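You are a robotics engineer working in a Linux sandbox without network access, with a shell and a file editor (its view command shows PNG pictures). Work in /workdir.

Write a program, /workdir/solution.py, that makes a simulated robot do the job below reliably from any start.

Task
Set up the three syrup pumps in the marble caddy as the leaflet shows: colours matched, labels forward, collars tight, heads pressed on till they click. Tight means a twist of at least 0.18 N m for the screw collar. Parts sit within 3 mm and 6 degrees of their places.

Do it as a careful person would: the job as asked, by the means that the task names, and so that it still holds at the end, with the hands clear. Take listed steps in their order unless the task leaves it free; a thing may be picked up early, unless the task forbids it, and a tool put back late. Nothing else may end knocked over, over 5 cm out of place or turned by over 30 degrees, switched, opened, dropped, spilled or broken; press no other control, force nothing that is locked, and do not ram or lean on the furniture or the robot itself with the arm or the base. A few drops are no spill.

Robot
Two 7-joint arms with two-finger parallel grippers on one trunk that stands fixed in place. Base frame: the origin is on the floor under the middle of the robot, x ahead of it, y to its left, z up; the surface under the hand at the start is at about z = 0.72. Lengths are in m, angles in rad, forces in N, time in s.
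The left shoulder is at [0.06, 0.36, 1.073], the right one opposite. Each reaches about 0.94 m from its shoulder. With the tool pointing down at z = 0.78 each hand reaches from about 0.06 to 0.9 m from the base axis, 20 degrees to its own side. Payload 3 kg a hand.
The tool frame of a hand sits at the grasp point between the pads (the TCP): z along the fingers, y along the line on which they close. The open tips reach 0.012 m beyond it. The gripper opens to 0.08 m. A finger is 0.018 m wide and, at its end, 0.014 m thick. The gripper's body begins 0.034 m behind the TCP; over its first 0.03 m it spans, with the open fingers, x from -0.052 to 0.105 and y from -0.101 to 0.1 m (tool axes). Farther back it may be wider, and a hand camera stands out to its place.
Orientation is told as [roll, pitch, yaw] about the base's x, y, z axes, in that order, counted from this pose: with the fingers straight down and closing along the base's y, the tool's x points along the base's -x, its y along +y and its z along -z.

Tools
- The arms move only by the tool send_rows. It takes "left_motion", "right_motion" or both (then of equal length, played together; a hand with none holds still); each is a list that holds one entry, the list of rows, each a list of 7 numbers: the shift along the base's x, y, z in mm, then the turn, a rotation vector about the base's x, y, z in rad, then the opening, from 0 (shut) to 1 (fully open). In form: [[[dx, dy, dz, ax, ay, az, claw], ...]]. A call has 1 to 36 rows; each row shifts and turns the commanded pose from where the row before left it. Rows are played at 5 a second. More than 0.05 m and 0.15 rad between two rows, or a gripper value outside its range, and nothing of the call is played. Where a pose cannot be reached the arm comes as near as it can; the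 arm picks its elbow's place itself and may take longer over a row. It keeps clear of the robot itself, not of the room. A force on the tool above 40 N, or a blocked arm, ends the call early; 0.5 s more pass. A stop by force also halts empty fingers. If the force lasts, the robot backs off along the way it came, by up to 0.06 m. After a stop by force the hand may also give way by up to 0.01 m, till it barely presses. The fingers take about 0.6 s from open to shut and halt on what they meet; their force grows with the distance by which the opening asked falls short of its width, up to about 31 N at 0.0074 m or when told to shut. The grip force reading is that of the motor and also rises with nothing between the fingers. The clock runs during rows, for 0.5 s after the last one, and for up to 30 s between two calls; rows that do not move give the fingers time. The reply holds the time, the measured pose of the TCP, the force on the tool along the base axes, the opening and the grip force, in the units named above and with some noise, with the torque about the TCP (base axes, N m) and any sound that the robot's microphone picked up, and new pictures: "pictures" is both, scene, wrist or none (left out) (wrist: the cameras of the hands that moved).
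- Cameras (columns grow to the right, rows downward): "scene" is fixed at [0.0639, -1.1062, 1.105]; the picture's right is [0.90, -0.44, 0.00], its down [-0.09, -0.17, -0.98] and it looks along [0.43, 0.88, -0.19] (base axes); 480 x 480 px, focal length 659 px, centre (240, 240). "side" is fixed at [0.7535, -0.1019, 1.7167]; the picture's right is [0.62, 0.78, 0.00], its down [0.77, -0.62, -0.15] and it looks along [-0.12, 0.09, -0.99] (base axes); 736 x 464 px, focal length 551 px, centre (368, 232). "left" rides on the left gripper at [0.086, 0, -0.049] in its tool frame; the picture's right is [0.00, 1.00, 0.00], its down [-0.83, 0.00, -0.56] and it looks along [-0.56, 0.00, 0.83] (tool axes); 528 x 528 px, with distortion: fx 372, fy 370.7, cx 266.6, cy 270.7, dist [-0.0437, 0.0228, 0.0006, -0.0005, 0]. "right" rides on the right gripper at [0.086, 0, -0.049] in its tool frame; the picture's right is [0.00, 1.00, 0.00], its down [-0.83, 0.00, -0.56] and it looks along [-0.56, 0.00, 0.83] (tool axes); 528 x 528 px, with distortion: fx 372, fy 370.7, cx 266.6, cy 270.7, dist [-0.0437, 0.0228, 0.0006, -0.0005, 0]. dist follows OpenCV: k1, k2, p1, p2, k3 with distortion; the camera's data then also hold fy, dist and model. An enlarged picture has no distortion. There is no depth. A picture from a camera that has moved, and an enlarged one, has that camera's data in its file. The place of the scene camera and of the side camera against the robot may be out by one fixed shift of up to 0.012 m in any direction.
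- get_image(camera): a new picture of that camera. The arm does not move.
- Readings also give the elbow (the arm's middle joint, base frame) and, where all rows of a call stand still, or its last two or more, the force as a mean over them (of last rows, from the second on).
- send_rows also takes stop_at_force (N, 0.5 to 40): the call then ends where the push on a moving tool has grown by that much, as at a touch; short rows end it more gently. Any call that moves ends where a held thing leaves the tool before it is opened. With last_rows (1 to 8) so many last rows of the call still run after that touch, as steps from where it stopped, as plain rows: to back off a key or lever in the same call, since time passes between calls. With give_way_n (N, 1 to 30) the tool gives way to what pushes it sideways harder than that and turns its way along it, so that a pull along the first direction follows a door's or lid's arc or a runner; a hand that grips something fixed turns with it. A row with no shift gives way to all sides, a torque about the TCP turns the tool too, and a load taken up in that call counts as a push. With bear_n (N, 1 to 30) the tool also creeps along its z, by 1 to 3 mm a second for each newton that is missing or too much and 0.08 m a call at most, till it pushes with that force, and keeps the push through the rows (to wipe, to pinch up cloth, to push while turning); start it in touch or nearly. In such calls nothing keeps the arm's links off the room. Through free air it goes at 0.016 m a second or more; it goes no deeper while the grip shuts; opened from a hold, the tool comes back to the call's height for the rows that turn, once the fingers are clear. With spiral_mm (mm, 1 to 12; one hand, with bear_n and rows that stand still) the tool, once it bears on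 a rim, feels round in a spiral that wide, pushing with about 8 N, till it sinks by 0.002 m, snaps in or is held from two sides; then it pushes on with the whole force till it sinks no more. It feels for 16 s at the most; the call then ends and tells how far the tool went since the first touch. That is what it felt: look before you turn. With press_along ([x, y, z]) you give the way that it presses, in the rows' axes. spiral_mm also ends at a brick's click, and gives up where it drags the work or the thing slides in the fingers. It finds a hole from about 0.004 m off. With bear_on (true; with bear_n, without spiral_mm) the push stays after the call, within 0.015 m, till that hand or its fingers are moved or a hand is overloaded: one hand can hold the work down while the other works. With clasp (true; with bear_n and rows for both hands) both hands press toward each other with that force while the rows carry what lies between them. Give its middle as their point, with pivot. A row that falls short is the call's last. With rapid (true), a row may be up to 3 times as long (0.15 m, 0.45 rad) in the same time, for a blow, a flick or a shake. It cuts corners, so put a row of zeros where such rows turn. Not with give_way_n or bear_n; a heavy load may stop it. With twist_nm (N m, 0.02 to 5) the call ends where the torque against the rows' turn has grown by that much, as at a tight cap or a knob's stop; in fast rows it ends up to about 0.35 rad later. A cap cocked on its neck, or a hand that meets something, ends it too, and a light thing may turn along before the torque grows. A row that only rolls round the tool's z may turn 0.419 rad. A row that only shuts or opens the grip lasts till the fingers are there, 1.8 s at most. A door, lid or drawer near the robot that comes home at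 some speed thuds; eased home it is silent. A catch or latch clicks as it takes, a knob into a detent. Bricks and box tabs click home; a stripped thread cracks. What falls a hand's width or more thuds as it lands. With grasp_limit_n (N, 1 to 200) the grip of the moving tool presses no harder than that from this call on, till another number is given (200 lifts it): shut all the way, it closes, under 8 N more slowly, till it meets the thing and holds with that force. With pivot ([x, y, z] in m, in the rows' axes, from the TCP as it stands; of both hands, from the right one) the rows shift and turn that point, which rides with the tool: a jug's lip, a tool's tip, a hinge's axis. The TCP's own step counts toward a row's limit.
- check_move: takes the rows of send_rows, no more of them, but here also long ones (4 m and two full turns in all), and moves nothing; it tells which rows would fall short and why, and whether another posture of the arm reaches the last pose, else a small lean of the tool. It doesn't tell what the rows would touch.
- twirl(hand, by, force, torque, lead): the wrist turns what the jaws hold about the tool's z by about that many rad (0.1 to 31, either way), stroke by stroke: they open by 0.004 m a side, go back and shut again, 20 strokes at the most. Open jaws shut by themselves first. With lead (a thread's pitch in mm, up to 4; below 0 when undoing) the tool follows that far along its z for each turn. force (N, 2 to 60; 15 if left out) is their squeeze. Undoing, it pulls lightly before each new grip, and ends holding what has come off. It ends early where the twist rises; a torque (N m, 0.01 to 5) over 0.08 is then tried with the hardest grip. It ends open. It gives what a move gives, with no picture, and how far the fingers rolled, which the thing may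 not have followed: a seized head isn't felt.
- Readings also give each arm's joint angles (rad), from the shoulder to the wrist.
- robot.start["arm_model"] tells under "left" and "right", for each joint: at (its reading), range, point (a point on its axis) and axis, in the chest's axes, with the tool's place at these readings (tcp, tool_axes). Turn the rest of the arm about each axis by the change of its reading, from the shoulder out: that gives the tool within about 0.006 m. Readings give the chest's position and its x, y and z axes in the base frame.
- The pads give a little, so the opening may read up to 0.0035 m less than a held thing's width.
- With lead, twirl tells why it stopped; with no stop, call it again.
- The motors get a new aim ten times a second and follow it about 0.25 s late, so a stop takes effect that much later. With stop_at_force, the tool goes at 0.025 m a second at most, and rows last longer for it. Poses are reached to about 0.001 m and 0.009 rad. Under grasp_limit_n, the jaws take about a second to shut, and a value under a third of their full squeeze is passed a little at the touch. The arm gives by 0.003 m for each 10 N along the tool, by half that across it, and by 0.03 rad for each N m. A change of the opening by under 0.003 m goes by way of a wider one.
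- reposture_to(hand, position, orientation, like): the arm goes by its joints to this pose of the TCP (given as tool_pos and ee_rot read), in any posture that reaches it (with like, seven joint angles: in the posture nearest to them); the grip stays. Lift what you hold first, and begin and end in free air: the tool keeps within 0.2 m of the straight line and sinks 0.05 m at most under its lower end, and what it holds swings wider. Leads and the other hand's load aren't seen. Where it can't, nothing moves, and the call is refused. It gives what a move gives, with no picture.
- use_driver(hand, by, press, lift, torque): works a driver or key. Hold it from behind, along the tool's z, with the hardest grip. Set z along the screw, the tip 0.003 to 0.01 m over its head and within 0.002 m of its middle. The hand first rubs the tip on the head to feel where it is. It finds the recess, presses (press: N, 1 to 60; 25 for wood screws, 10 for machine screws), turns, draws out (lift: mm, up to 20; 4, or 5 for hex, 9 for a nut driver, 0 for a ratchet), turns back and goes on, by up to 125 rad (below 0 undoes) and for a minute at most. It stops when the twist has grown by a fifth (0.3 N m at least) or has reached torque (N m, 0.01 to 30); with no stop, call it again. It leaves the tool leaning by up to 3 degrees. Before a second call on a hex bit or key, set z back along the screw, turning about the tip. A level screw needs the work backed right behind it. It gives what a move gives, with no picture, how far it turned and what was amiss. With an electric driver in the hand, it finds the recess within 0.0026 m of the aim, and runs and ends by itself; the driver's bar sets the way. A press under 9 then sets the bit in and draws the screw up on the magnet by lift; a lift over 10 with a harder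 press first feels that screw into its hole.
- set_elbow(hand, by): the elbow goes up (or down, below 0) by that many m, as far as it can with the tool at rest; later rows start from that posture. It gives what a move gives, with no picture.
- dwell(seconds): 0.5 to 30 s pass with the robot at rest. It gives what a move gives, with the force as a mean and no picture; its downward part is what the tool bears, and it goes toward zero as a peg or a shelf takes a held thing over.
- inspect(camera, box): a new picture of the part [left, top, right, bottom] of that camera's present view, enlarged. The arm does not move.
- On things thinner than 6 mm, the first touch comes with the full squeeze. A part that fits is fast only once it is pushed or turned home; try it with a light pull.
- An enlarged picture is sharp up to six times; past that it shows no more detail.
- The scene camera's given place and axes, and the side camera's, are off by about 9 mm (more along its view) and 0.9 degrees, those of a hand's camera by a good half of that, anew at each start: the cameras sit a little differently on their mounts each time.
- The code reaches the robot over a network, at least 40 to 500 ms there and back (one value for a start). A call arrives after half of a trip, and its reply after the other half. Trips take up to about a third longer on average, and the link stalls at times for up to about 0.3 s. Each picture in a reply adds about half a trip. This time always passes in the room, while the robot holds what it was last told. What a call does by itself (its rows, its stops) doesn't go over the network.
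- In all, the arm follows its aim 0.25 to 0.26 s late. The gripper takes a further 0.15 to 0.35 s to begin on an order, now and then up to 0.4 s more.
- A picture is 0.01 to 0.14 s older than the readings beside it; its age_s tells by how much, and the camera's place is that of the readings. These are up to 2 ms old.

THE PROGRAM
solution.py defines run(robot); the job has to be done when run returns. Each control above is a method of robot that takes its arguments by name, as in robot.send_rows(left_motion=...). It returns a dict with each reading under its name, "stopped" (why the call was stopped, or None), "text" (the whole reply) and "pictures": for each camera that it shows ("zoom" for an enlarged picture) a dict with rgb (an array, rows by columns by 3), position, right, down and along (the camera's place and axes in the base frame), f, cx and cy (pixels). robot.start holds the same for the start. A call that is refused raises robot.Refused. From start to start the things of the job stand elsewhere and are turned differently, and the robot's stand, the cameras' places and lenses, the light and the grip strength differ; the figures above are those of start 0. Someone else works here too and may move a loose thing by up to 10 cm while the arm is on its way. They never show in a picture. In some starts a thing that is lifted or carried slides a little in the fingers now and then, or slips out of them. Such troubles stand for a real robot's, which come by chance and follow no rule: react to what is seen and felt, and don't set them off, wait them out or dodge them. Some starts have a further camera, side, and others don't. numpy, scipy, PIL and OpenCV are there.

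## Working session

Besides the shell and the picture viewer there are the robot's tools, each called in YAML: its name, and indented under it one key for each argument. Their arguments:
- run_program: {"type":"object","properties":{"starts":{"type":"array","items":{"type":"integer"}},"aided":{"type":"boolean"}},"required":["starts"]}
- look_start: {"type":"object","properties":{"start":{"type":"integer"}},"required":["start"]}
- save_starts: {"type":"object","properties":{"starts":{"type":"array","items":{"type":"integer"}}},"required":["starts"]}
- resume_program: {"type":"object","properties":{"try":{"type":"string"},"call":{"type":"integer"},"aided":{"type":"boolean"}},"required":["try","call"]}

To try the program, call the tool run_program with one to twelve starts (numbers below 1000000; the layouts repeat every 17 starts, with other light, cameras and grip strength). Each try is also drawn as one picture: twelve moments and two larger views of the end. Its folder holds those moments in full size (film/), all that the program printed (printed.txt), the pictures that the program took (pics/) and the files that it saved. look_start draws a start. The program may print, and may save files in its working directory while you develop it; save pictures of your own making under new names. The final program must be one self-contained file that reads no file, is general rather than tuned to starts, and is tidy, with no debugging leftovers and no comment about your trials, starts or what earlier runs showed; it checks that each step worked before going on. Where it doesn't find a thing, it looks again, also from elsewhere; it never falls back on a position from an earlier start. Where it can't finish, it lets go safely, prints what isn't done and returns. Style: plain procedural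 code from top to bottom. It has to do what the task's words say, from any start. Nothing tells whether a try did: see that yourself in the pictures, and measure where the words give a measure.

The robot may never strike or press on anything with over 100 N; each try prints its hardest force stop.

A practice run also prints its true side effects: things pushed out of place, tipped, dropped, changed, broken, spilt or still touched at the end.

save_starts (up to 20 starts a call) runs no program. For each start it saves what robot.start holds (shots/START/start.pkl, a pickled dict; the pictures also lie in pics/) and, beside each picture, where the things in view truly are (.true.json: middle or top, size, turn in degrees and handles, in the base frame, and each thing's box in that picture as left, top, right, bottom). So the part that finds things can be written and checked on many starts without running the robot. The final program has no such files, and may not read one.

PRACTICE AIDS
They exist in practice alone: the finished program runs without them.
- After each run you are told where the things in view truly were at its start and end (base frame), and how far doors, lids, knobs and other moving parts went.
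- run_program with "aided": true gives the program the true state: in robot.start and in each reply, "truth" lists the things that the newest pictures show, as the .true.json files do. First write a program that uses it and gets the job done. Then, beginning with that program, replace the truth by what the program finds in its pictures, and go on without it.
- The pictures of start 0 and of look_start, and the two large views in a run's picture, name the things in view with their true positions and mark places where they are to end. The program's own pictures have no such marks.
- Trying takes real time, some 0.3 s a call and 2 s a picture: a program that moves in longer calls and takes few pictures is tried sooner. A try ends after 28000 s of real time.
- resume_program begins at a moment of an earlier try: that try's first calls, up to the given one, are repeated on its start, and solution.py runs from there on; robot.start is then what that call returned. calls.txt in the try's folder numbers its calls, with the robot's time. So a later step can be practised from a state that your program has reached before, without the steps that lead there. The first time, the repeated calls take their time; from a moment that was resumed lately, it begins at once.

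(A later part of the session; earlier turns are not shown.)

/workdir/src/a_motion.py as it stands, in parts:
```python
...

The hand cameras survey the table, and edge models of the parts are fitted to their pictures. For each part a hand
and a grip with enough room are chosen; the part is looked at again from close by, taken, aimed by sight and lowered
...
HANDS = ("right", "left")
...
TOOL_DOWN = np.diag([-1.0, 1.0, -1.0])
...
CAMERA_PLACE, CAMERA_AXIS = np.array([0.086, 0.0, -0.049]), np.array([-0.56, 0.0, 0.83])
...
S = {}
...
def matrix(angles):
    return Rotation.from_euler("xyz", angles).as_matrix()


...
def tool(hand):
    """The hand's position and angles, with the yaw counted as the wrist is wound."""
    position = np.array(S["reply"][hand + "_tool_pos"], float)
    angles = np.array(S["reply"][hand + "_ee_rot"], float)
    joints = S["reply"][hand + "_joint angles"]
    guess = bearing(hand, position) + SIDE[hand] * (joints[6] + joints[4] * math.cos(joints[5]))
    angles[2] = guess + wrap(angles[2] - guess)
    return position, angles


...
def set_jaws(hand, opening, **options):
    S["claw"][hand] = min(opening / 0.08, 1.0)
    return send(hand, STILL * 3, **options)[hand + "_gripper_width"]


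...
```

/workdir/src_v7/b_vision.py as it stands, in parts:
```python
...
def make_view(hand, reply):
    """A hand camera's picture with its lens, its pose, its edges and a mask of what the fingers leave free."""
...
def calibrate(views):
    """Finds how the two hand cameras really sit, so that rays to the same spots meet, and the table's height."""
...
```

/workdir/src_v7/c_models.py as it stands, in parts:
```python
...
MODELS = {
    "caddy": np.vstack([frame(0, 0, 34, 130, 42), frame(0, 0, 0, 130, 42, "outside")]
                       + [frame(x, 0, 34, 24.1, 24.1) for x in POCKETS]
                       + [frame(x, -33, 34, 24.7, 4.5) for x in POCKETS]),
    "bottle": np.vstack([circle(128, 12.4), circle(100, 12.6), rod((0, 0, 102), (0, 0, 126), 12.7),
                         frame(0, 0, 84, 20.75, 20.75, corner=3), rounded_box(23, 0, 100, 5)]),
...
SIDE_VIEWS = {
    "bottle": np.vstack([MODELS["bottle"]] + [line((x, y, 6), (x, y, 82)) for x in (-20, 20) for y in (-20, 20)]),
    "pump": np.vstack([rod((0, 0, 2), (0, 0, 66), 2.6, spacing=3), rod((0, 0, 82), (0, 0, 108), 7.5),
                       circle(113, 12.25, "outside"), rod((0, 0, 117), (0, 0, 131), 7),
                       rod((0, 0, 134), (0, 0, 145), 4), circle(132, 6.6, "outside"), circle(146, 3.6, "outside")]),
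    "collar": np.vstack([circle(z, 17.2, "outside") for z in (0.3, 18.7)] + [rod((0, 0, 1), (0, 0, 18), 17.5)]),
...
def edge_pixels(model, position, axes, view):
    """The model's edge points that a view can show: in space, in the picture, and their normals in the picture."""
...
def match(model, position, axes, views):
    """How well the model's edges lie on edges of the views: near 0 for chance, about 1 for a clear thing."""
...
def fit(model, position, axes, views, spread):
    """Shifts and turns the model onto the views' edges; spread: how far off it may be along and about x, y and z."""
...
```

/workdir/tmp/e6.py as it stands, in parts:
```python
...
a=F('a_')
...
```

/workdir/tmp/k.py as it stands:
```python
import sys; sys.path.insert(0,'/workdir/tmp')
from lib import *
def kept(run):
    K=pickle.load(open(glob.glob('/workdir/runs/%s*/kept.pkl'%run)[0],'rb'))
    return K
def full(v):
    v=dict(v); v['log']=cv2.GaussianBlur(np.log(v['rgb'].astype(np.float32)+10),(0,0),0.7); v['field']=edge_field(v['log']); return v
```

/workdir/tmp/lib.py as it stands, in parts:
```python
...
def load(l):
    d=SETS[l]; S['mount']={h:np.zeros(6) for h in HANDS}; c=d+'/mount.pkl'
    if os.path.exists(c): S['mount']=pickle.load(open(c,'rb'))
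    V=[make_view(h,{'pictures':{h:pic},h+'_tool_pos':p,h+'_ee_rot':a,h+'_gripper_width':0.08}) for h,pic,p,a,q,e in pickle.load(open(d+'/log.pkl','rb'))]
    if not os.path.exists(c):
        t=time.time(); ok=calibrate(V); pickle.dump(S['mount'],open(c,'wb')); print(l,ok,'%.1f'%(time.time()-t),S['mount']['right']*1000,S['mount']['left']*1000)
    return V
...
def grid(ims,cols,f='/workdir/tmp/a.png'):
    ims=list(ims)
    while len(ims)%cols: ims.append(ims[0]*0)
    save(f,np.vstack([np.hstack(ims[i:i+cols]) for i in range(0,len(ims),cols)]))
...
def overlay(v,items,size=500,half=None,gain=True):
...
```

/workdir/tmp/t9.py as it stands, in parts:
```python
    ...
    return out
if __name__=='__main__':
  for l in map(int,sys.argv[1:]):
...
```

View /workdir/runs/043_start98/film.png

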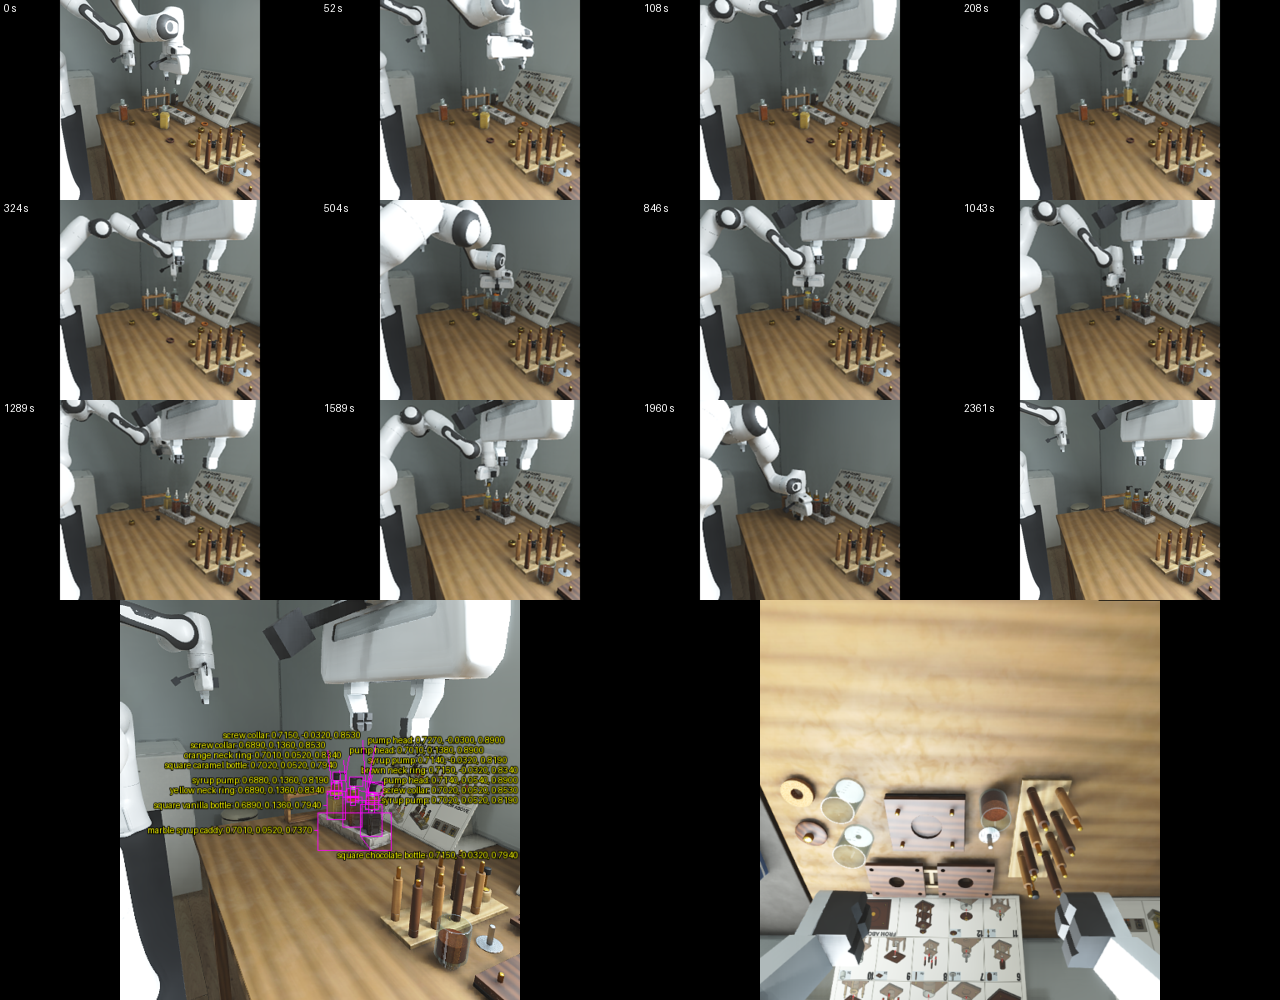

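run_program:
  starts: [103,104,105,106,107,108,109]

```text
start 103: the program ran to its end; ended at 2364 s after 1099 calls; force stops 0; side effects: none; picture: runs/044_start103/film.png
truly, at the start (base frame, m): marble syrup caddy middle [0.703, 0.087, 0.737], turned -93.0 degrees; square chocolate bottle middle [0.447, 0.307, 0.784], turned 15.0 degrees; brown neck ring middle [0.831, 0.022, 0.724], turned -159.0 degrees; syrup pump middle [0.558, 0.288, 0.801], turned -77.0 degrees; square caramel bottle middle [0.612, 0.108, 0.784], turned 12.0 degrees; orange neck ring middle [0.853, 0.109, 0.724], turned 18.0 degrees; syrup pump middle [0.621, 0.303, 0.801], turned -77.0 degrees; square vanilla bottle middle [0.82, 0.189, 0.784], turned -165.0 degrees; yellow neck ring middle [0.524, -0.065, 0.724], turned 41.0 degrees; syrup pump middle [0.684, 0.318, 0.801], turned -77.0 degrees; screw collar middle [0.661, -0.102, 0.729], turned 116.0 degrees; pump head middle [0.603, 0.014, 0.732], turned 22.0 degrees; screw collar middle [0.794, 0.083, 0.729], turned -99.0 degrees; pump head middle [0.448, -0.064, 0.732], turned 43.0 degrees; screw collar middle [0.743, -0.122, 0.729], turned 149.0 degrees; pump head middle [0.848, -0.147, 0.732], turned 50.0 degrees
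truly, at the end (base frame, m): marble syrup caddy middle [0.704, 0.087, 0.737], turned -93.0 degrees; square chocolate bottle middle [0.709, 0.171, 0.794], turned -94.0 degrees; brown neck ring middle [0.709, 0.171, 0.834], turned -84.0 degrees; syrup pump middle [0.704, 0.087, 0.819], turned -92.0 degrees; square caramel bottle middle [0.703, 0.087, 0.794], turned -96.0 degrees; orange neck ring middle [0.704, 0.087, 0.834], turned -36.0 degrees; syrup pump middle [0.698, 0.003, 0.819], turned -106.0 degrees; square vanilla bottle middle [0.699, 0.002, 0.794], turned -95.0 degrees; yellow neck ring middle [0.699, 0.002, 0.834], turned 4.0 degrees; syrup pump middle [0.709, 0.171, 0.819], turned -87.0 degrees; screw collar middle [0.709, 0.171, 0.853], turned 165.0 degrees; pump head middle [0.696, 0.171, 0.89], turned -93.0 degrees; screw collar middle [0.703, 0.087, 0.853], turned -84.0 degrees; pump head middle [0.691, 0.087, 0.89], turned -93.0 degrees; screw collar middle [0.699, 0.002, 0.853], turned 147.0 degrees; pump head middle [0.686, 0.003, 0.89], turned -93.0 degrees
the caramel collar has twice stopped the hand at 0.25 N m
a loose collar isn't where it was
the vanilla pump isn't where it was
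the vanilla pump isn't where it was
the vanilla collar has twice stopped the hand at 0.25 N m
the chocolate collar has twice stopped the hand at 0.25 N m
the caramel head has clicked home
the vanilla head has clicked home
the chocolate head has clicked home

start 104: the program ran to its end; ended at 1865 s after 814 calls; force stops 0; side effects: none; picture: runs/044_start104/film.png
truly, at the start (base frame, m): marble syrup caddy middle [0.653, 0.101, 0.737], turned -90.0 degrees; square chocolate bottle middle [0.435, 0.03, 0.784], turned -176.0 degrees; brown neck ring middle [0.436, 0.101, 0.724], turned 52.0 degrees; syrup pump middle [0.463, 0.32, 0.801], turned -87.0 degrees; square caramel bottle middle [0.747, -0.044, 0.784], turned 111.0 degrees; orange neck ring middle [0.787, 0.251, 0.724], turned -171.0 degrees; syrup pump middle [0.528, 0.323, 0.801], turned -87.0 degrees; square vanilla bottle middle [0.544, 0.161, 0.784], turned -95.0 degrees; yellow neck ring middle [0.691, 0.337, 0.724], turned -1.0 degrees; syrup pump middle [0.593, 0.326, 0.801], turned -87.0 degrees; screw collar middle [0.458, -0.109, 0.729], turned -131.0 degrees; pump head middle [0.587, -0.099, 0.732], turned 46.0 degrees; screw collar middle [0.746, 0.05, 0.729], turned 94.0 degrees; pump head middle [0.723, -0.12, 0.732], turned 126.0 degrees; screw collar middle [0.755, 0.194, 0.729], turned -3.0 degrees; pump head middle [0.663, -0.082, 0.732], turned -170.0 degrees
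truly, at the end (base frame, m): marble syrup caddy middle [0.653, 0.101, 0.737], turned -90.0 degrees; square chocolate bottle middle [0.653, 0.187, 0.794], turned -90.0 degrees; brown neck ring middle [0.653, 0.186, 0.834], turned 71.0 degrees; syrup pump middle [0.653, 0.187, 0.819], turned -98.0 degrees; square caramel bottle middle [0.653, 0.102, 0.794], turned -92.0 degrees; orange neck ring middle [0.653, 0.102, 0.834], turned 102.0 degrees; syrup pump middle [0.654, 0.102, 0.819], turned -109.0 degrees; square vanilla bottle middle [0.654, 0.017, 0.794], turned -91.0 degrees; yellow neck ring middle [0.654, 0.016, 0.834], turned 80.0 degrees; syrup pump middle [0.654, 0.017, 0.819], turned -116.0 degrees; screw collar middle [0.654, 0.017, 0.853], turned -149.0 degrees; pump head middle [0.641, 0.187, 0.89], turned -89.0 degrees; screw collar middle [0.653, 0.102, 0.853], turned -130.0 degrees; pump head middle [0.642, 0.017, 0.89], turned -89.0 degrees; screw collar middle [0.653, 0.187, 0.853], turned 53.0 degrees; pump head middle [0.641, 0.102, 0.89], turned -90.0 degrees
the caramel collar has twice stopped the hand at 0.25 N m
the vanilla collar has twice stopped the hand at 0.25 N m
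the chocolate collar has twice stopped the hand at 0.25 N m
the vanilla head has clicked home
the caramel head has clicked home
the chocolate head has clicked home

start 105: the program ran to its end; ended at 1776 s after 969 calls; force stops 0; side effects: none; picture: runs/044_start105/film.png
truly, at the start (base frame, m): marble syrup caddy middle [0.803, -0.013, 0.737], turned 83.0 degrees; square chocolate bottle middle [0.598, 0.156, 0.784], turned -93.0 degrees; brown neck ring middle [0.679, -0.026, 0.724], turned -26.0 degrees; syrup pump middle [0.6, 0.251, 0.801], turned -87.0 degrees; square caramel bottle middle [0.775, 0.177, 0.784], turned -67.0 degrees; orange neck ring middle [0.584, 0.066, 0.724], turned 175.0 degrees; syrup pump middle [0.665, 0.254, 0.801], turned -87.0 degrees; square vanilla bottle middle [0.681, 0.05, 0.784], turned -8.0 degrees; yellow neck ring middle [0.621, -0.309, 0.724], turned -164.0 degrees; syrup pump middle [0.729, 0.257, 0.801], turned -87.0 degrees; screw collar middle [0.903, -0.29, 0.729], turned -133.0 degrees; pump head middle [0.549, -0.34, 0.732], turned 85.0 degrees; screw collar middle [0.803, -0.255, 0.729], turned -80.0 degrees; pump head middle [0.683, -0.24, 0.732], turned 12.0 degrees; screw collar middle [0.601, -0.076, 0.729], turned -83.0 degrees; pump head middle [0.592, -0.143, 0.732], turned -75.0 degrees
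truly, at the end (base frame, m): marble syrup caddy middle [0.803, -0.013, 0.737], turned 83.0 degrees; square chocolate bottle middle [0.792, -0.098, 0.794], turned 81.0 degrees; brown neck ring middle [0.792, -0.097, 0.834], turned -2.0 degrees; syrup pump middle [0.792, -0.097, 0.819], turned -63.0 degrees; square caramel bottle middle [0.803, -0.013, 0.794], turned 81.0 degrees; orange neck ring middle [0.803, -0.013, 0.834], turned 151.0 degrees; syrup pump middle [0.814, 0.071, 0.819], turned -80.0 degrees; square vanilla bottle middle [0.814, 0.071, 0.794], turned 80.0 degrees; yellow neck ring middle [0.814, 0.07, 0.834], turned -106.0 degrees; syrup pump middle [0.803, -0.013, 0.819], turned 59.0 degrees; screw collar middle [0.803, -0.013, 0.853], turned -147.0 degrees; pump head middle [0.816, -0.015, 0.89], turned 83.0 degrees; screw collar middle [0.792, -0.098, 0.853], turned -101.0 degrees; pump head middle [0.804, -0.099, 0.89], turned 83.0 degrees; screw collar middle [0.814, 0.071, 0.853], turned -57.0 degrees; pump head middle [0.827, 0.069, 0.89], turned 83.0 degrees
the vanilla collar has twice stopped the hand at 0.25 N m
the chocolate collar has twice stopped the hand at 0.25 N m
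the caramel collar has twice stopped the hand at 0.25 N m
the caramel head has clicked home
the vanilla head has clicked home
the chocolate head has clicked home

start 106: the program ran to its end; ended at 1562 s after 783 calls; force stops 0; side effects: none; picture: runs/044_start106/film.png
truly, at the start (base frame, m): marble syrup caddy middle [0.625, -0.03, 0.737], turned -86.0 degrees; square chocolate bottle middle [0.765, -0.02, 0.784], turned -161.0 degrees; brown neck ring middle [0.698, 0.16, 0.724], turned 26.0 degrees; syrup pump middle [0.574, 0.255, 0.801], turned -92.0 degrees; square caramel bottle middle [0.499, 0.109, 0.784], turned -166.0 degrees; orange neck ring middle [0.454, -0.025, 0.724], turned -110.0 degrees; syrup pump middle [0.639, 0.253, 0.801], turned -92.0 degrees; square vanilla bottle middle [0.727, 0.056, 0.784], turned -68.0 degrees; yellow neck ring middle [0.539, -0.23, 0.724], turned -33.0 degrees; syrup pump middle [0.704, 0.251, 0.801], turned -92.0 degrees; screw collar middle [0.467, -0.251, 0.729], turned 36.0 degrees; pump head middle [0.821, -0.229, 0.732], turned 72.0 degrees; screw collar middle [0.638, -0.205, 0.729], turned -67.0 degrees; pump head middle [0.773, -0.093, 0.732], turned -61.0 degrees; screw collar middle [0.705, -0.212, 0.729], turned 89.0 degrees; pump head middle [0.688, -0.312, 0.732], turned 124.0 degrees
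truly, at the end (base frame, m): marble syrup caddy middle [0.625, -0.03, 0.737], turned -86.0 degrees; square chocolate bottle middle [0.62, 0.055, 0.794], turned -89.0 degrees; brown neck ring middle [0.62, 0.055, 0.834], turned -132.0 degrees; syrup pump middle [0.631, -0.115, 0.819], turned -123.0 degrees; square caramel bottle middle [0.625, -0.03, 0.794], turned -88.0 degrees; orange neck ring middle [0.625, -0.03, 0.834], turned -122.0 degrees; syrup pump middle [0.62, 0.056, 0.819], turned -140.0 degrees; square vanilla bottle middle [0.631, -0.114, 0.794], turned -88.0 degrees; yellow neck ring middle [0.631, -0.114, 0.834], turned -25.0 degrees; syrup pump middle [0.626, -0.029, 0.819], turned -119.0 degrees; screw collar middle [0.625, -0.03, 0.853], turned -21.0 degrees; pump head middle [0.608, 0.055, 0.89], turned -86.0 degrees; screw collar middle [0.631, -0.114, 0.853], turned -94.0 degrees; pump head middle [0.613, -0.03, 0.89], turned -86.0 degrees; screw collar middle [0.62, 0.055, 0.853], turned 21.0 degrees; pump head middle [0.618, -0.116, 0.89], turned -86.0 degrees
the caramel collar has twice stopped the hand at 0.25 N m
the chocolate collar has twice stopped the hand at 0.25 N m
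the vanilla collar has twice stopped the hand at 0.25 N m
the caramel head has clicked home
the chocolate head has clicked home
the vanilla head has clicked home

start 107: the program ran to its end; ended at 1628 s after 817 calls; force stops 0; side effects: none; picture: runs/044_start107/film.png
truly, at the start (base frame, m): marble syrup caddy middle [0.671, -0.056, 0.737], turned -92.0 degrees; square chocolate bottle middle [0.726, 0.124, 0.784], turned 23.0 degrees; brown neck ring middle [0.577, 0.027, 0.724], turned -137.0 degrees; syrup pump middle [0.581, 0.203, 0.801], turned -92.0 degrees; square caramel bottle middle [0.473, 0.169, 0.784], turned 42.0 degrees; orange neck ring middle [0.54, -0.187, 0.724], turned -147.0 degrees; syrup pump middle [0.646, 0.202, 0.801], turned -92.0 degrees; square vanilla bottle middle [0.784, -0.147, 0.784], turned -52.0 degrees; yellow neck ring middle [0.537, -0.278, 0.724], turned -36.0 degrees; syrup pump middle [0.711, 0.2, 0.801], turned -92.0 degrees; screw collar middle [0.474, 0.062, 0.729], turned 11.0 degrees; pump head middle [0.447, -0.269, 0.732], turned -161.0 degrees; screw collar middle [0.701, -0.258, 0.729], turned 13.0 degrees; pump head middle [0.78, -0.298, 0.732], turned 119.0 degrees; screw collar middle [0.759, -0.035, 0.729], turned 90.0 degrees; pump head middle [0.669, -0.359, 0.732], turned -93.0 degrees
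truly, at the end (base frame, m): marble syrup caddy middle [0.671, -0.056, 0.737], turned -92.0 degrees; square chocolate bottle middle [0.673, 0.029, 0.794], turned -93.0 degrees; brown neck ring middle [0.673, 0.029, 0.834], turned -92.0 degrees; syrup pump middle [0.669, -0.142, 0.819], turned -108.0 degrees; square caramel bottle middle [0.671, -0.057, 0.794], turned -93.0 degrees; orange neck ring middle [0.671, -0.057, 0.834], turned -85.0 degrees; syrup pump middle [0.673, 0.029, 0.819], turned -133.0 degrees; square vanilla bottle middle [0.669, -0.142, 0.794], turned -91.0 degrees; yellow neck ring middle [0.669, -0.141, 0.834], turned -25.0 degrees; syrup pump middle [0.672, -0.057, 0.819], turned -119.0 degrees; screw collar middle [0.673, 0.029, 0.853], turned 5.0 degrees; pump head middle [0.659, -0.057, 0.89], turned -91.0 degrees; screw collar middle [0.669, -0.142, 0.853], turned -32.0 degrees; pump head middle [0.66, 0.029, 0.89], turned -91.0 degrees; screw collar middle [0.671, -0.057, 0.853], turned 105.0 degrees; pump head middle [0.656, -0.142, 0.89], turned -91.0 degrees
the caramel collar has twice stopped the hand at 0.25 N m
the chocolate collar has twice stopped the hand at 0.25 N m
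the vanilla collar has twice stopped the hand at 0.25 N m
the caramel head has clicked home
the chocolate head has clicked home
the vanilla head has clicked home

start 108: the program ran to its end; ended at 1568 s after 679 calls; force stops 0; side effects: none; picture: runs/044_start108/film.png
truly, at the start (base frame, m): marble syrup caddy middle [0.689, -0.07, 0.737], turned -90.0 degrees; square chocolate bottle middle [0.486, -0.068, 0.784], turned 109.0 degrees; brown neck ring middle [0.825, -0.143, 0.724], turned 51.0 degrees; syrup pump middle [0.745, 0.208, 0.801], turned -91.0 degrees; square caramel bottle middle [0.82, 0.123, 0.784], turned 171.0 degrees; orange neck ring middle [0.606, 0.075, 0.724], turned 9.0 degrees; syrup pump middle [0.81, 0.206, 0.801], turned -91.0 degrees; square vanilla bottle middle [0.839, 0.033, 0.784], turned -65.0 degrees; yellow neck ring middle [0.588, -0.238, 0.724], turned 110.0 degrees; syrup pump middle [0.875, 0.205, 0.801], turned -91.0 degrees; screw collar middle [0.596, -0.065, 0.729], turned 46.0 degrees; pump head middle [0.813, -0.202, 0.732], turned -85.0 degrees; screw collar middle [0.787, -0.042, 0.729], turned -131.0 degrees; pump head middle [0.457, 0.001, 0.732], turned 66.0 degrees; screw collar middle [0.46, -0.344, 0.729], turned -48.0 degrees; pump head middle [0.463, -0.199, 0.732], turned -42.0 degrees
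truly, at the end (base frame, m): marble syrup caddy middle [0.689, -0.071, 0.737], turned -90.0 degrees; square chocolate bottle middle [0.689, 0.014, 0.794], turned -92.0 degrees; brown neck ring middle [0.688, 0.014, 0.834], turned 21.0 degrees; syrup pump middle [0.688, 0.014, 0.819], turned -113.0 degrees; square caramel bottle middle [0.689, -0.071, 0.794], turned -90.0 degrees; orange neck ring middle [0.689, -0.072, 0.834], turned 74.0 degrees; syrup pump middle [0.689, -0.071, 0.819], turned -116.0 degrees; square vanilla bottle middle [0.688, -0.155, 0.794], turned -91.0 degrees; yellow neck ring middle [0.688, -0.155, 0.834], turned 115.0 degrees; syrup pump middle [0.874, 0.2, 0.826], turned -78.0 degrees; screw collar middle [0.596, -0.065, 0.729], turned 46.0 degrees; pump head middle [0.401, 0.168, 0.732], turned -46.0 degrees; screw collar middle [0.409, 0.086, 0.729], turned -132.0 degrees; pump head middle [0.457, 0.001, 0.732], turned 66.0 degrees; screw collar middle [0.46, -0.344, 0.729], turned -48.0 degrees; pump head middle [0.463, -0.199, 0.732], turned -42.0 degrees
stopped in row 6 (left hand): the held thing left the tool; the commanded pose is now the measured one
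a pump is not to be seen
a pump is not to be seen
a pump is not to be seen
a pump is not to be seen
a pump is not to be seen
not done: the pump in pocket 3
not done: the collar in pocket 1
not done: the collar in pocket 2
not done: the collar in pocket 3
not done: the head in pocket 1
not done: the head in pocket 2
not done: the head in pocket 3

start 109: the program ran to its end; ended at 1400 s after 471 calls; force stops 0; side effects: none; picture: runs/044_start109/film.png
truly, at the start (base frame, m): marble syrup caddy middle [0.676, -0.022, 0.737], turned -90.0 degrees; square chocolate bottle middle [0.47, 0.137, 0.784], turned 163.0 degrees; brown neck ring middle [0.569, -0.051, 0.724], turned -6.0 degrees; syrup pump middle [0.63, 0.253, 0.801], turned -90.0 degrees; square caramel bottle middle [0.742, 0.178, 0.784], turned -180.0 degrees; orange neck ring middle [0.771, -0.076, 0.724], turned 80.0 degrees; syrup pump middle [0.695, 0.253, 0.801], turned -90.0 degrees; square vanilla bottle middle [0.561, -0.133, 0.784], turned -75.0 degrees; yellow neck ring middle [0.812, -0.008, 0.724], turned -35.0 degrees; syrup pump middle [0.76, 0.253, 0.801], turned -90.0 degrees; screw collar middle [0.478, 0.059, 0.729], turned -61.0 degrees; pump head middle [0.84, -0.165, 0.732], turned 118.0 degrees; screw collar middle [0.591, 0.02, 0.729], turned -149.0 degrees; pump head middle [0.711, -0.212, 0.732], turned 115.0 degrees; screw collar middle [0.778, 0.07, 0.729], turned -3.0 degrees; pump head middle [0.581, -0.219, 0.732], turned 109.0 degrees
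truly, at the end (base frame, m): marble syrup caddy middle [0.676, -0.022, 0.737], turned -90.0 degrees; square chocolate bottle middle [0.675, 0.063, 0.794], turned -88.0 degrees; brown neck ring middle [0.569, -0.051, 0.724], turned -6.0 degrees; syrup pump middle [0.63, 0.253, 0.801], turned -90.0 degrees; square caramel bottle middle [0.787, 0.076, 0.743], turned -48.0 degrees; orange neck ring middle [0.41, 0.045, 0.724], turned -10.0 degrees; syrup pump middle [0.695, 0.253, 0.801], turned -90.0 degrees; square vanilla bottle middle [0.675, -0.107, 0.794], turned -89.0 degrees; yellow neck ring middle [0.411, -0.201, 0.724], turned -55.0 degrees; syrup pump middle [0.76, 0.253, 0.801], turned -90.0 degrees; screw collar middle [0.478, 0.059, 0.729], turned -61.0 degrees; pump head middle [0.479, -0.027, 0.732], turned -1.0 degrees; screw collar middle [0.591, 0.02, 0.729], turned -149.0 degrees; pump head middle [0.711, -0.212, 0.732], turned 115.0 degrees; screw collar middle [0.41, -0.035, 0.729], turned -3.0 degrees; pump head middle [0.581, -0.219, 0.732], turned 109.0 degrees
stopped in row 7 (left hand): the held thing left the tool; the commanded pose is now the measured one
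there is no room to take a loose lying bottle
there is no room to take a loose lying bottle
there is no room to take a loose lying bottle
there is no room to take a loose lying bottle
there is no room to take a loose lying bottle
not done: the bottle in pocket 2
not done: the ring in pocket 1
not done: the ring in pocket 2
not done: the ring in pocket 3
not done: the pump in pocket 1
not done: the pump in pocket 2
not done: the pump in pocket 3
not done: the collar in pocket 1
not done: the collar in pocket 2
not done: the collar in pocket 3
not done: the head in pocket 1
not done: the head in pocket 2
not done: the head in pocket 3
```

```bash
cd /workdir/runs; ls 044_start108 044_start108/film; ls 044_start108/pics | wc -l; ls 044_start108/pics | tail -4; cat 044_start108/pics/$(ls 044_start108/pics | grep json | tail -1); ls 044_start109/pics | tail -2; head -3 044_start108/calls.txt; cd ..; python - <<'EOF'
import glob,cv2,numpy as np
ims=[]
for r,idx in (('108',(-1,-5,-9,-13)),('109',(-3,-5,-11,-15))):
    f=sorted(glob.glob('/workdir/runs/044_start%s/pics/*left.png'%r)+glob.glob('/workdir/runs/044_start%s/pics/*left.jpg'%r))
    ims.append(np.hstack([cv2.resize(cv2.imread(f[i]),(440,440),interpolation=cv2.INTER_AREA) for i in idx]))
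cv2.imwrite('/workdir/tmp/a.png',np.vstack(ims))
EOF
```

```text
044_start108:
calls.txt
film
film.png
pics
printed.txt
solution.py

044_start108/film:
00_0s.png
01_49s.png
02_86s.png
03_174s.png
04_242s.png
05_385s.png
06_537s.png
07_784s.png
08_917s.png
09_1139s.png
10_1338s.png
11_1568s.png
604
736_left.json
736_left.png
737_left.json
737_left.png
{"position": [0.8255, 0.2934, 1.1529], "right": [0.1419, -0.9899, 0.0025], "down": [-0.9799, -0.1401, 0.1427], "along": [-0.1408, -0.0227, -0.9898], "f": 372.0, "cx": 266.6, "cy": 270.7, "fy": 370.7, "dist": [-0.0437, 0.0228, 0.0006, -0.0005, 0], "model": "radial", "age_s": 0.078}525_left.json
525_left.png
1 1.2 s send_rows
2 5.1 s send_rows
3 6.3 s send_rows
```

View /workdir/tmp/a.png

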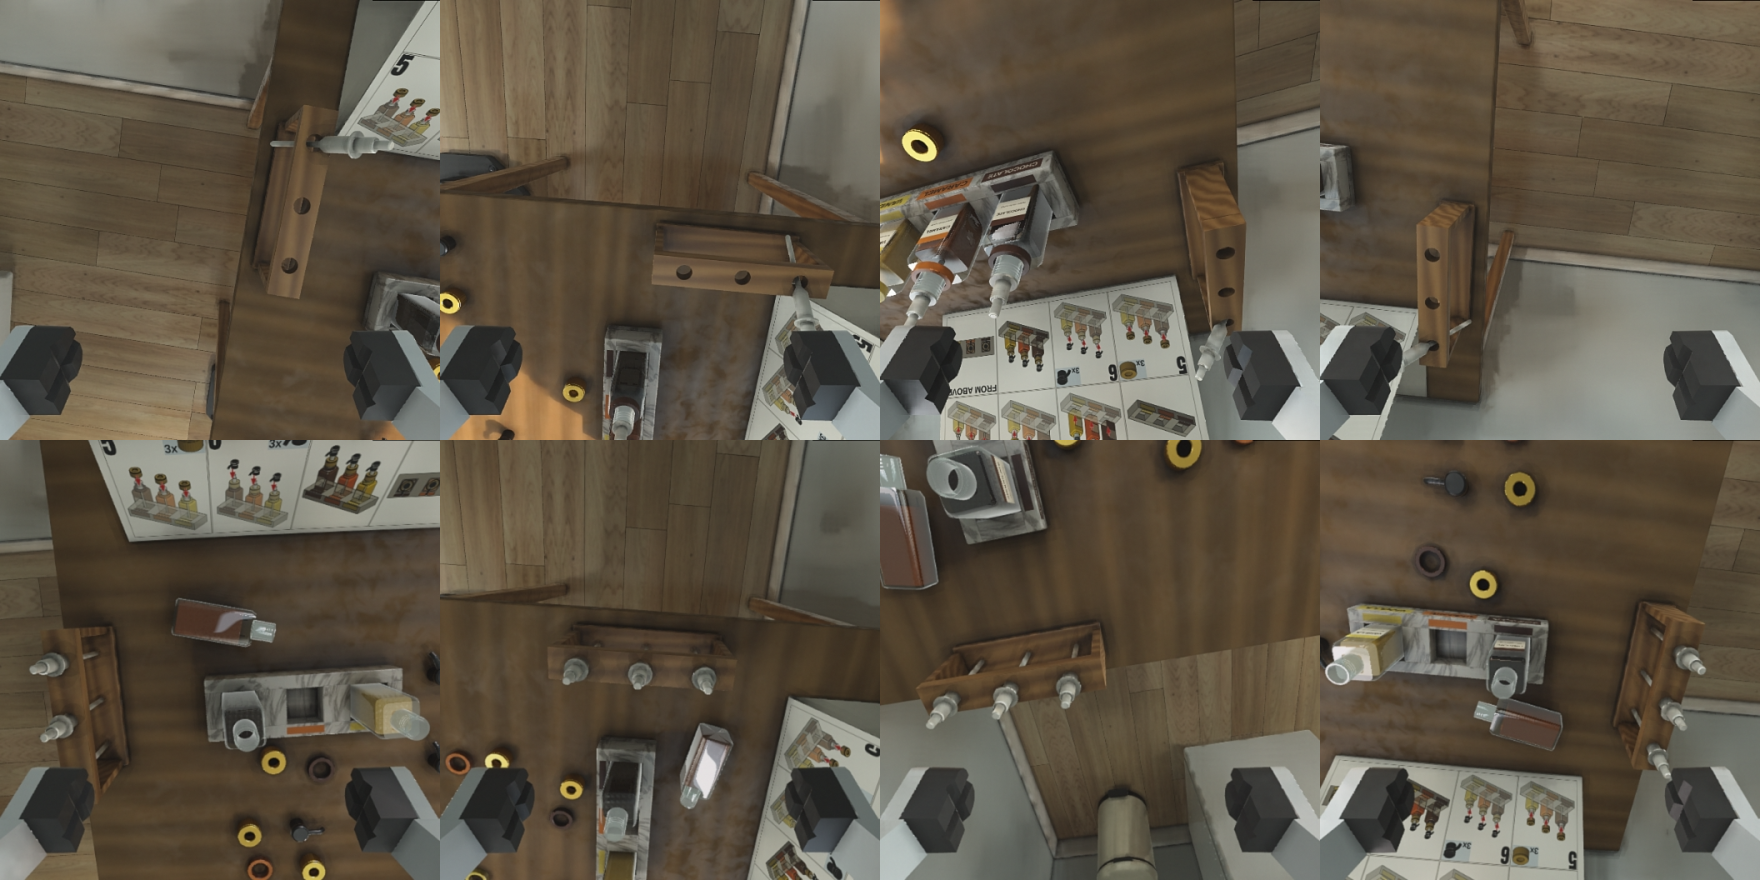

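```bash
cd /workdir/tmp; cat > t66.py <<'EOF'
from k import *
import json
CT=Rotation.from_matrix(np.array([[0,1,0],[-0.829,0,-0.559],[-0.559,0,0.829]]).T).as_matrix()
def from_pics(run,sl):
    fs=sorted(glob.glob('/workdir/runs/%s/pics/*.json'%run),key=lambda f:int(os.path.basename(f).split('_')[0]))
    fs=[f for f in fs if not os.path.basename(f).startswith('000_')][sl]
    V=[]
    for f in fs:
        j=json.load(open(f)); h=f[:-5].split('_')[-1]; j['rgb']=cv2.imread(f[:-4]+'png')[...,::-1].copy()
        R=Rotation.from_matrix(np.column_stack([j['right'],j['down'],j['along']])).as_matrix(); T=R@CT.T
        V.append(make_view(h,{'pictures':{h:j},h+'_tool_pos':np.array(j['position'])-T@CAMERA_PLACE,h+'_ee_rot':Rotation.from_matrix(T@TOOL_DOWN).as_euler('xyz'),h+'_gripper_width':0.08}))
    return V
def setup(run,k=0):
    c='/workdir/tmp/%s.mount'%run
    S.update(mount=dict.fromkeys(HANDS,np.zeros(6)),table=0.72,things=[],held=None,hand='left',colours=[0,1,2])
    if os.path.exists(c): S['mount']=pickle.load(open(c,'rb'))
    V=from_pics(run,slice(-40*(k+1),-40*k or None))
    if not os.path.exists(c): calibrate(V); print(S['table'],S['mount']); pickle.dump(S['mount'],open(c,'wb')); S['table']=0.72
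    return V
if __name__=='__main__':
    V=setup(sys.argv[1])
    if '108' in sys.argv[1]:
        res=[]
        for t in (0.3,0.45,0.6):
          for dy in (-0.008,0,0.008):
            R=matrix([t,0,0]); p=np.array([0.874,0.2+dy,0.826])-R[:,2]*0.073
            p,R,s=fit(SIDE_VIEWS['pump'],p,R,V[::2],[0.008,0.008,0.006,0.1,0.1,0]); p,R,s=fit(SIDE_VIEWS['pump'],p,R,V[::2],[0.002,0.002,0.003,0.02,0.02,0]); res.append((s,p,R)); print('%.2f'%s,p*1000,R[:,2],'%.3f'%np.arccos(R[2,2]))
        s,p,R=max(res,key=lambda r:r[0]); m=SIDE_VIEWS['pump']
        print('top model',match(MODELS['pump'],p,R,V[::2]))
        order=sorted(V[::2],key=lambda v:-len(edge_pixels(m,p,R,v)[0])+200*np.linalg.norm(v['p']-p))
        grid([overlay(v,[(m,p,R)],330) for v in order[:4]],4)
EOF
export OMP_NUM_THREADS=1 OPENBLAS_NUM_THREADS=1; (python t66.py 044_start108 > o1.txt 2>&1 & python t66.py 044_start109 > o2.txt 2>&1; wait); cat o1.txt o2.txt
```

```text
0.7209999999999932 {'right': array([ 0.  , -0.  , -0.  , -0.  , -0.  ,  0.01]), 'left': array([ 0.  ,  0.  ,  0.01, -0.  , -0.01, -0.01])}
0.54 [881.69 207.19 754.72] [-0.07 -0.3   0.95] 0.318
0.54 [880.94 213.52 753.52] [-0.06 -0.37  0.93] 0.387
0.52 [876.09 236.48 765.84] [-0.06 -0.38  0.92] 0.395
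0.51 [876.02 236.26 765.66] [-0.06 -0.38  0.92] 0.394
0.80 [874.74 241.85 766.49] [-0.02 -0.57  0.82] 0.609
0.52 [875.83 236.67 765.89] [-0.06 -0.38  0.92] 0.397
0.79 [874.83 241.98 766.43] [-0.02 -0.57  0.82] 0.610
0.79 [874.61 242.1  766.6 ] [-0.01 -0.57  0.82] 0.611
0.79 [874.68 241.89 766.77] [-0.01 -0.57  0.82] 0.611
top model 0.8811719084486108
0.7199999999999933 {'right': array([-0.  , -0.  , -0.  ,  0.  , -0.  ,  0.01]), 'left': array([0.  , 0.  , 0.01, 0.  , 0.  , 0.  ])}
```

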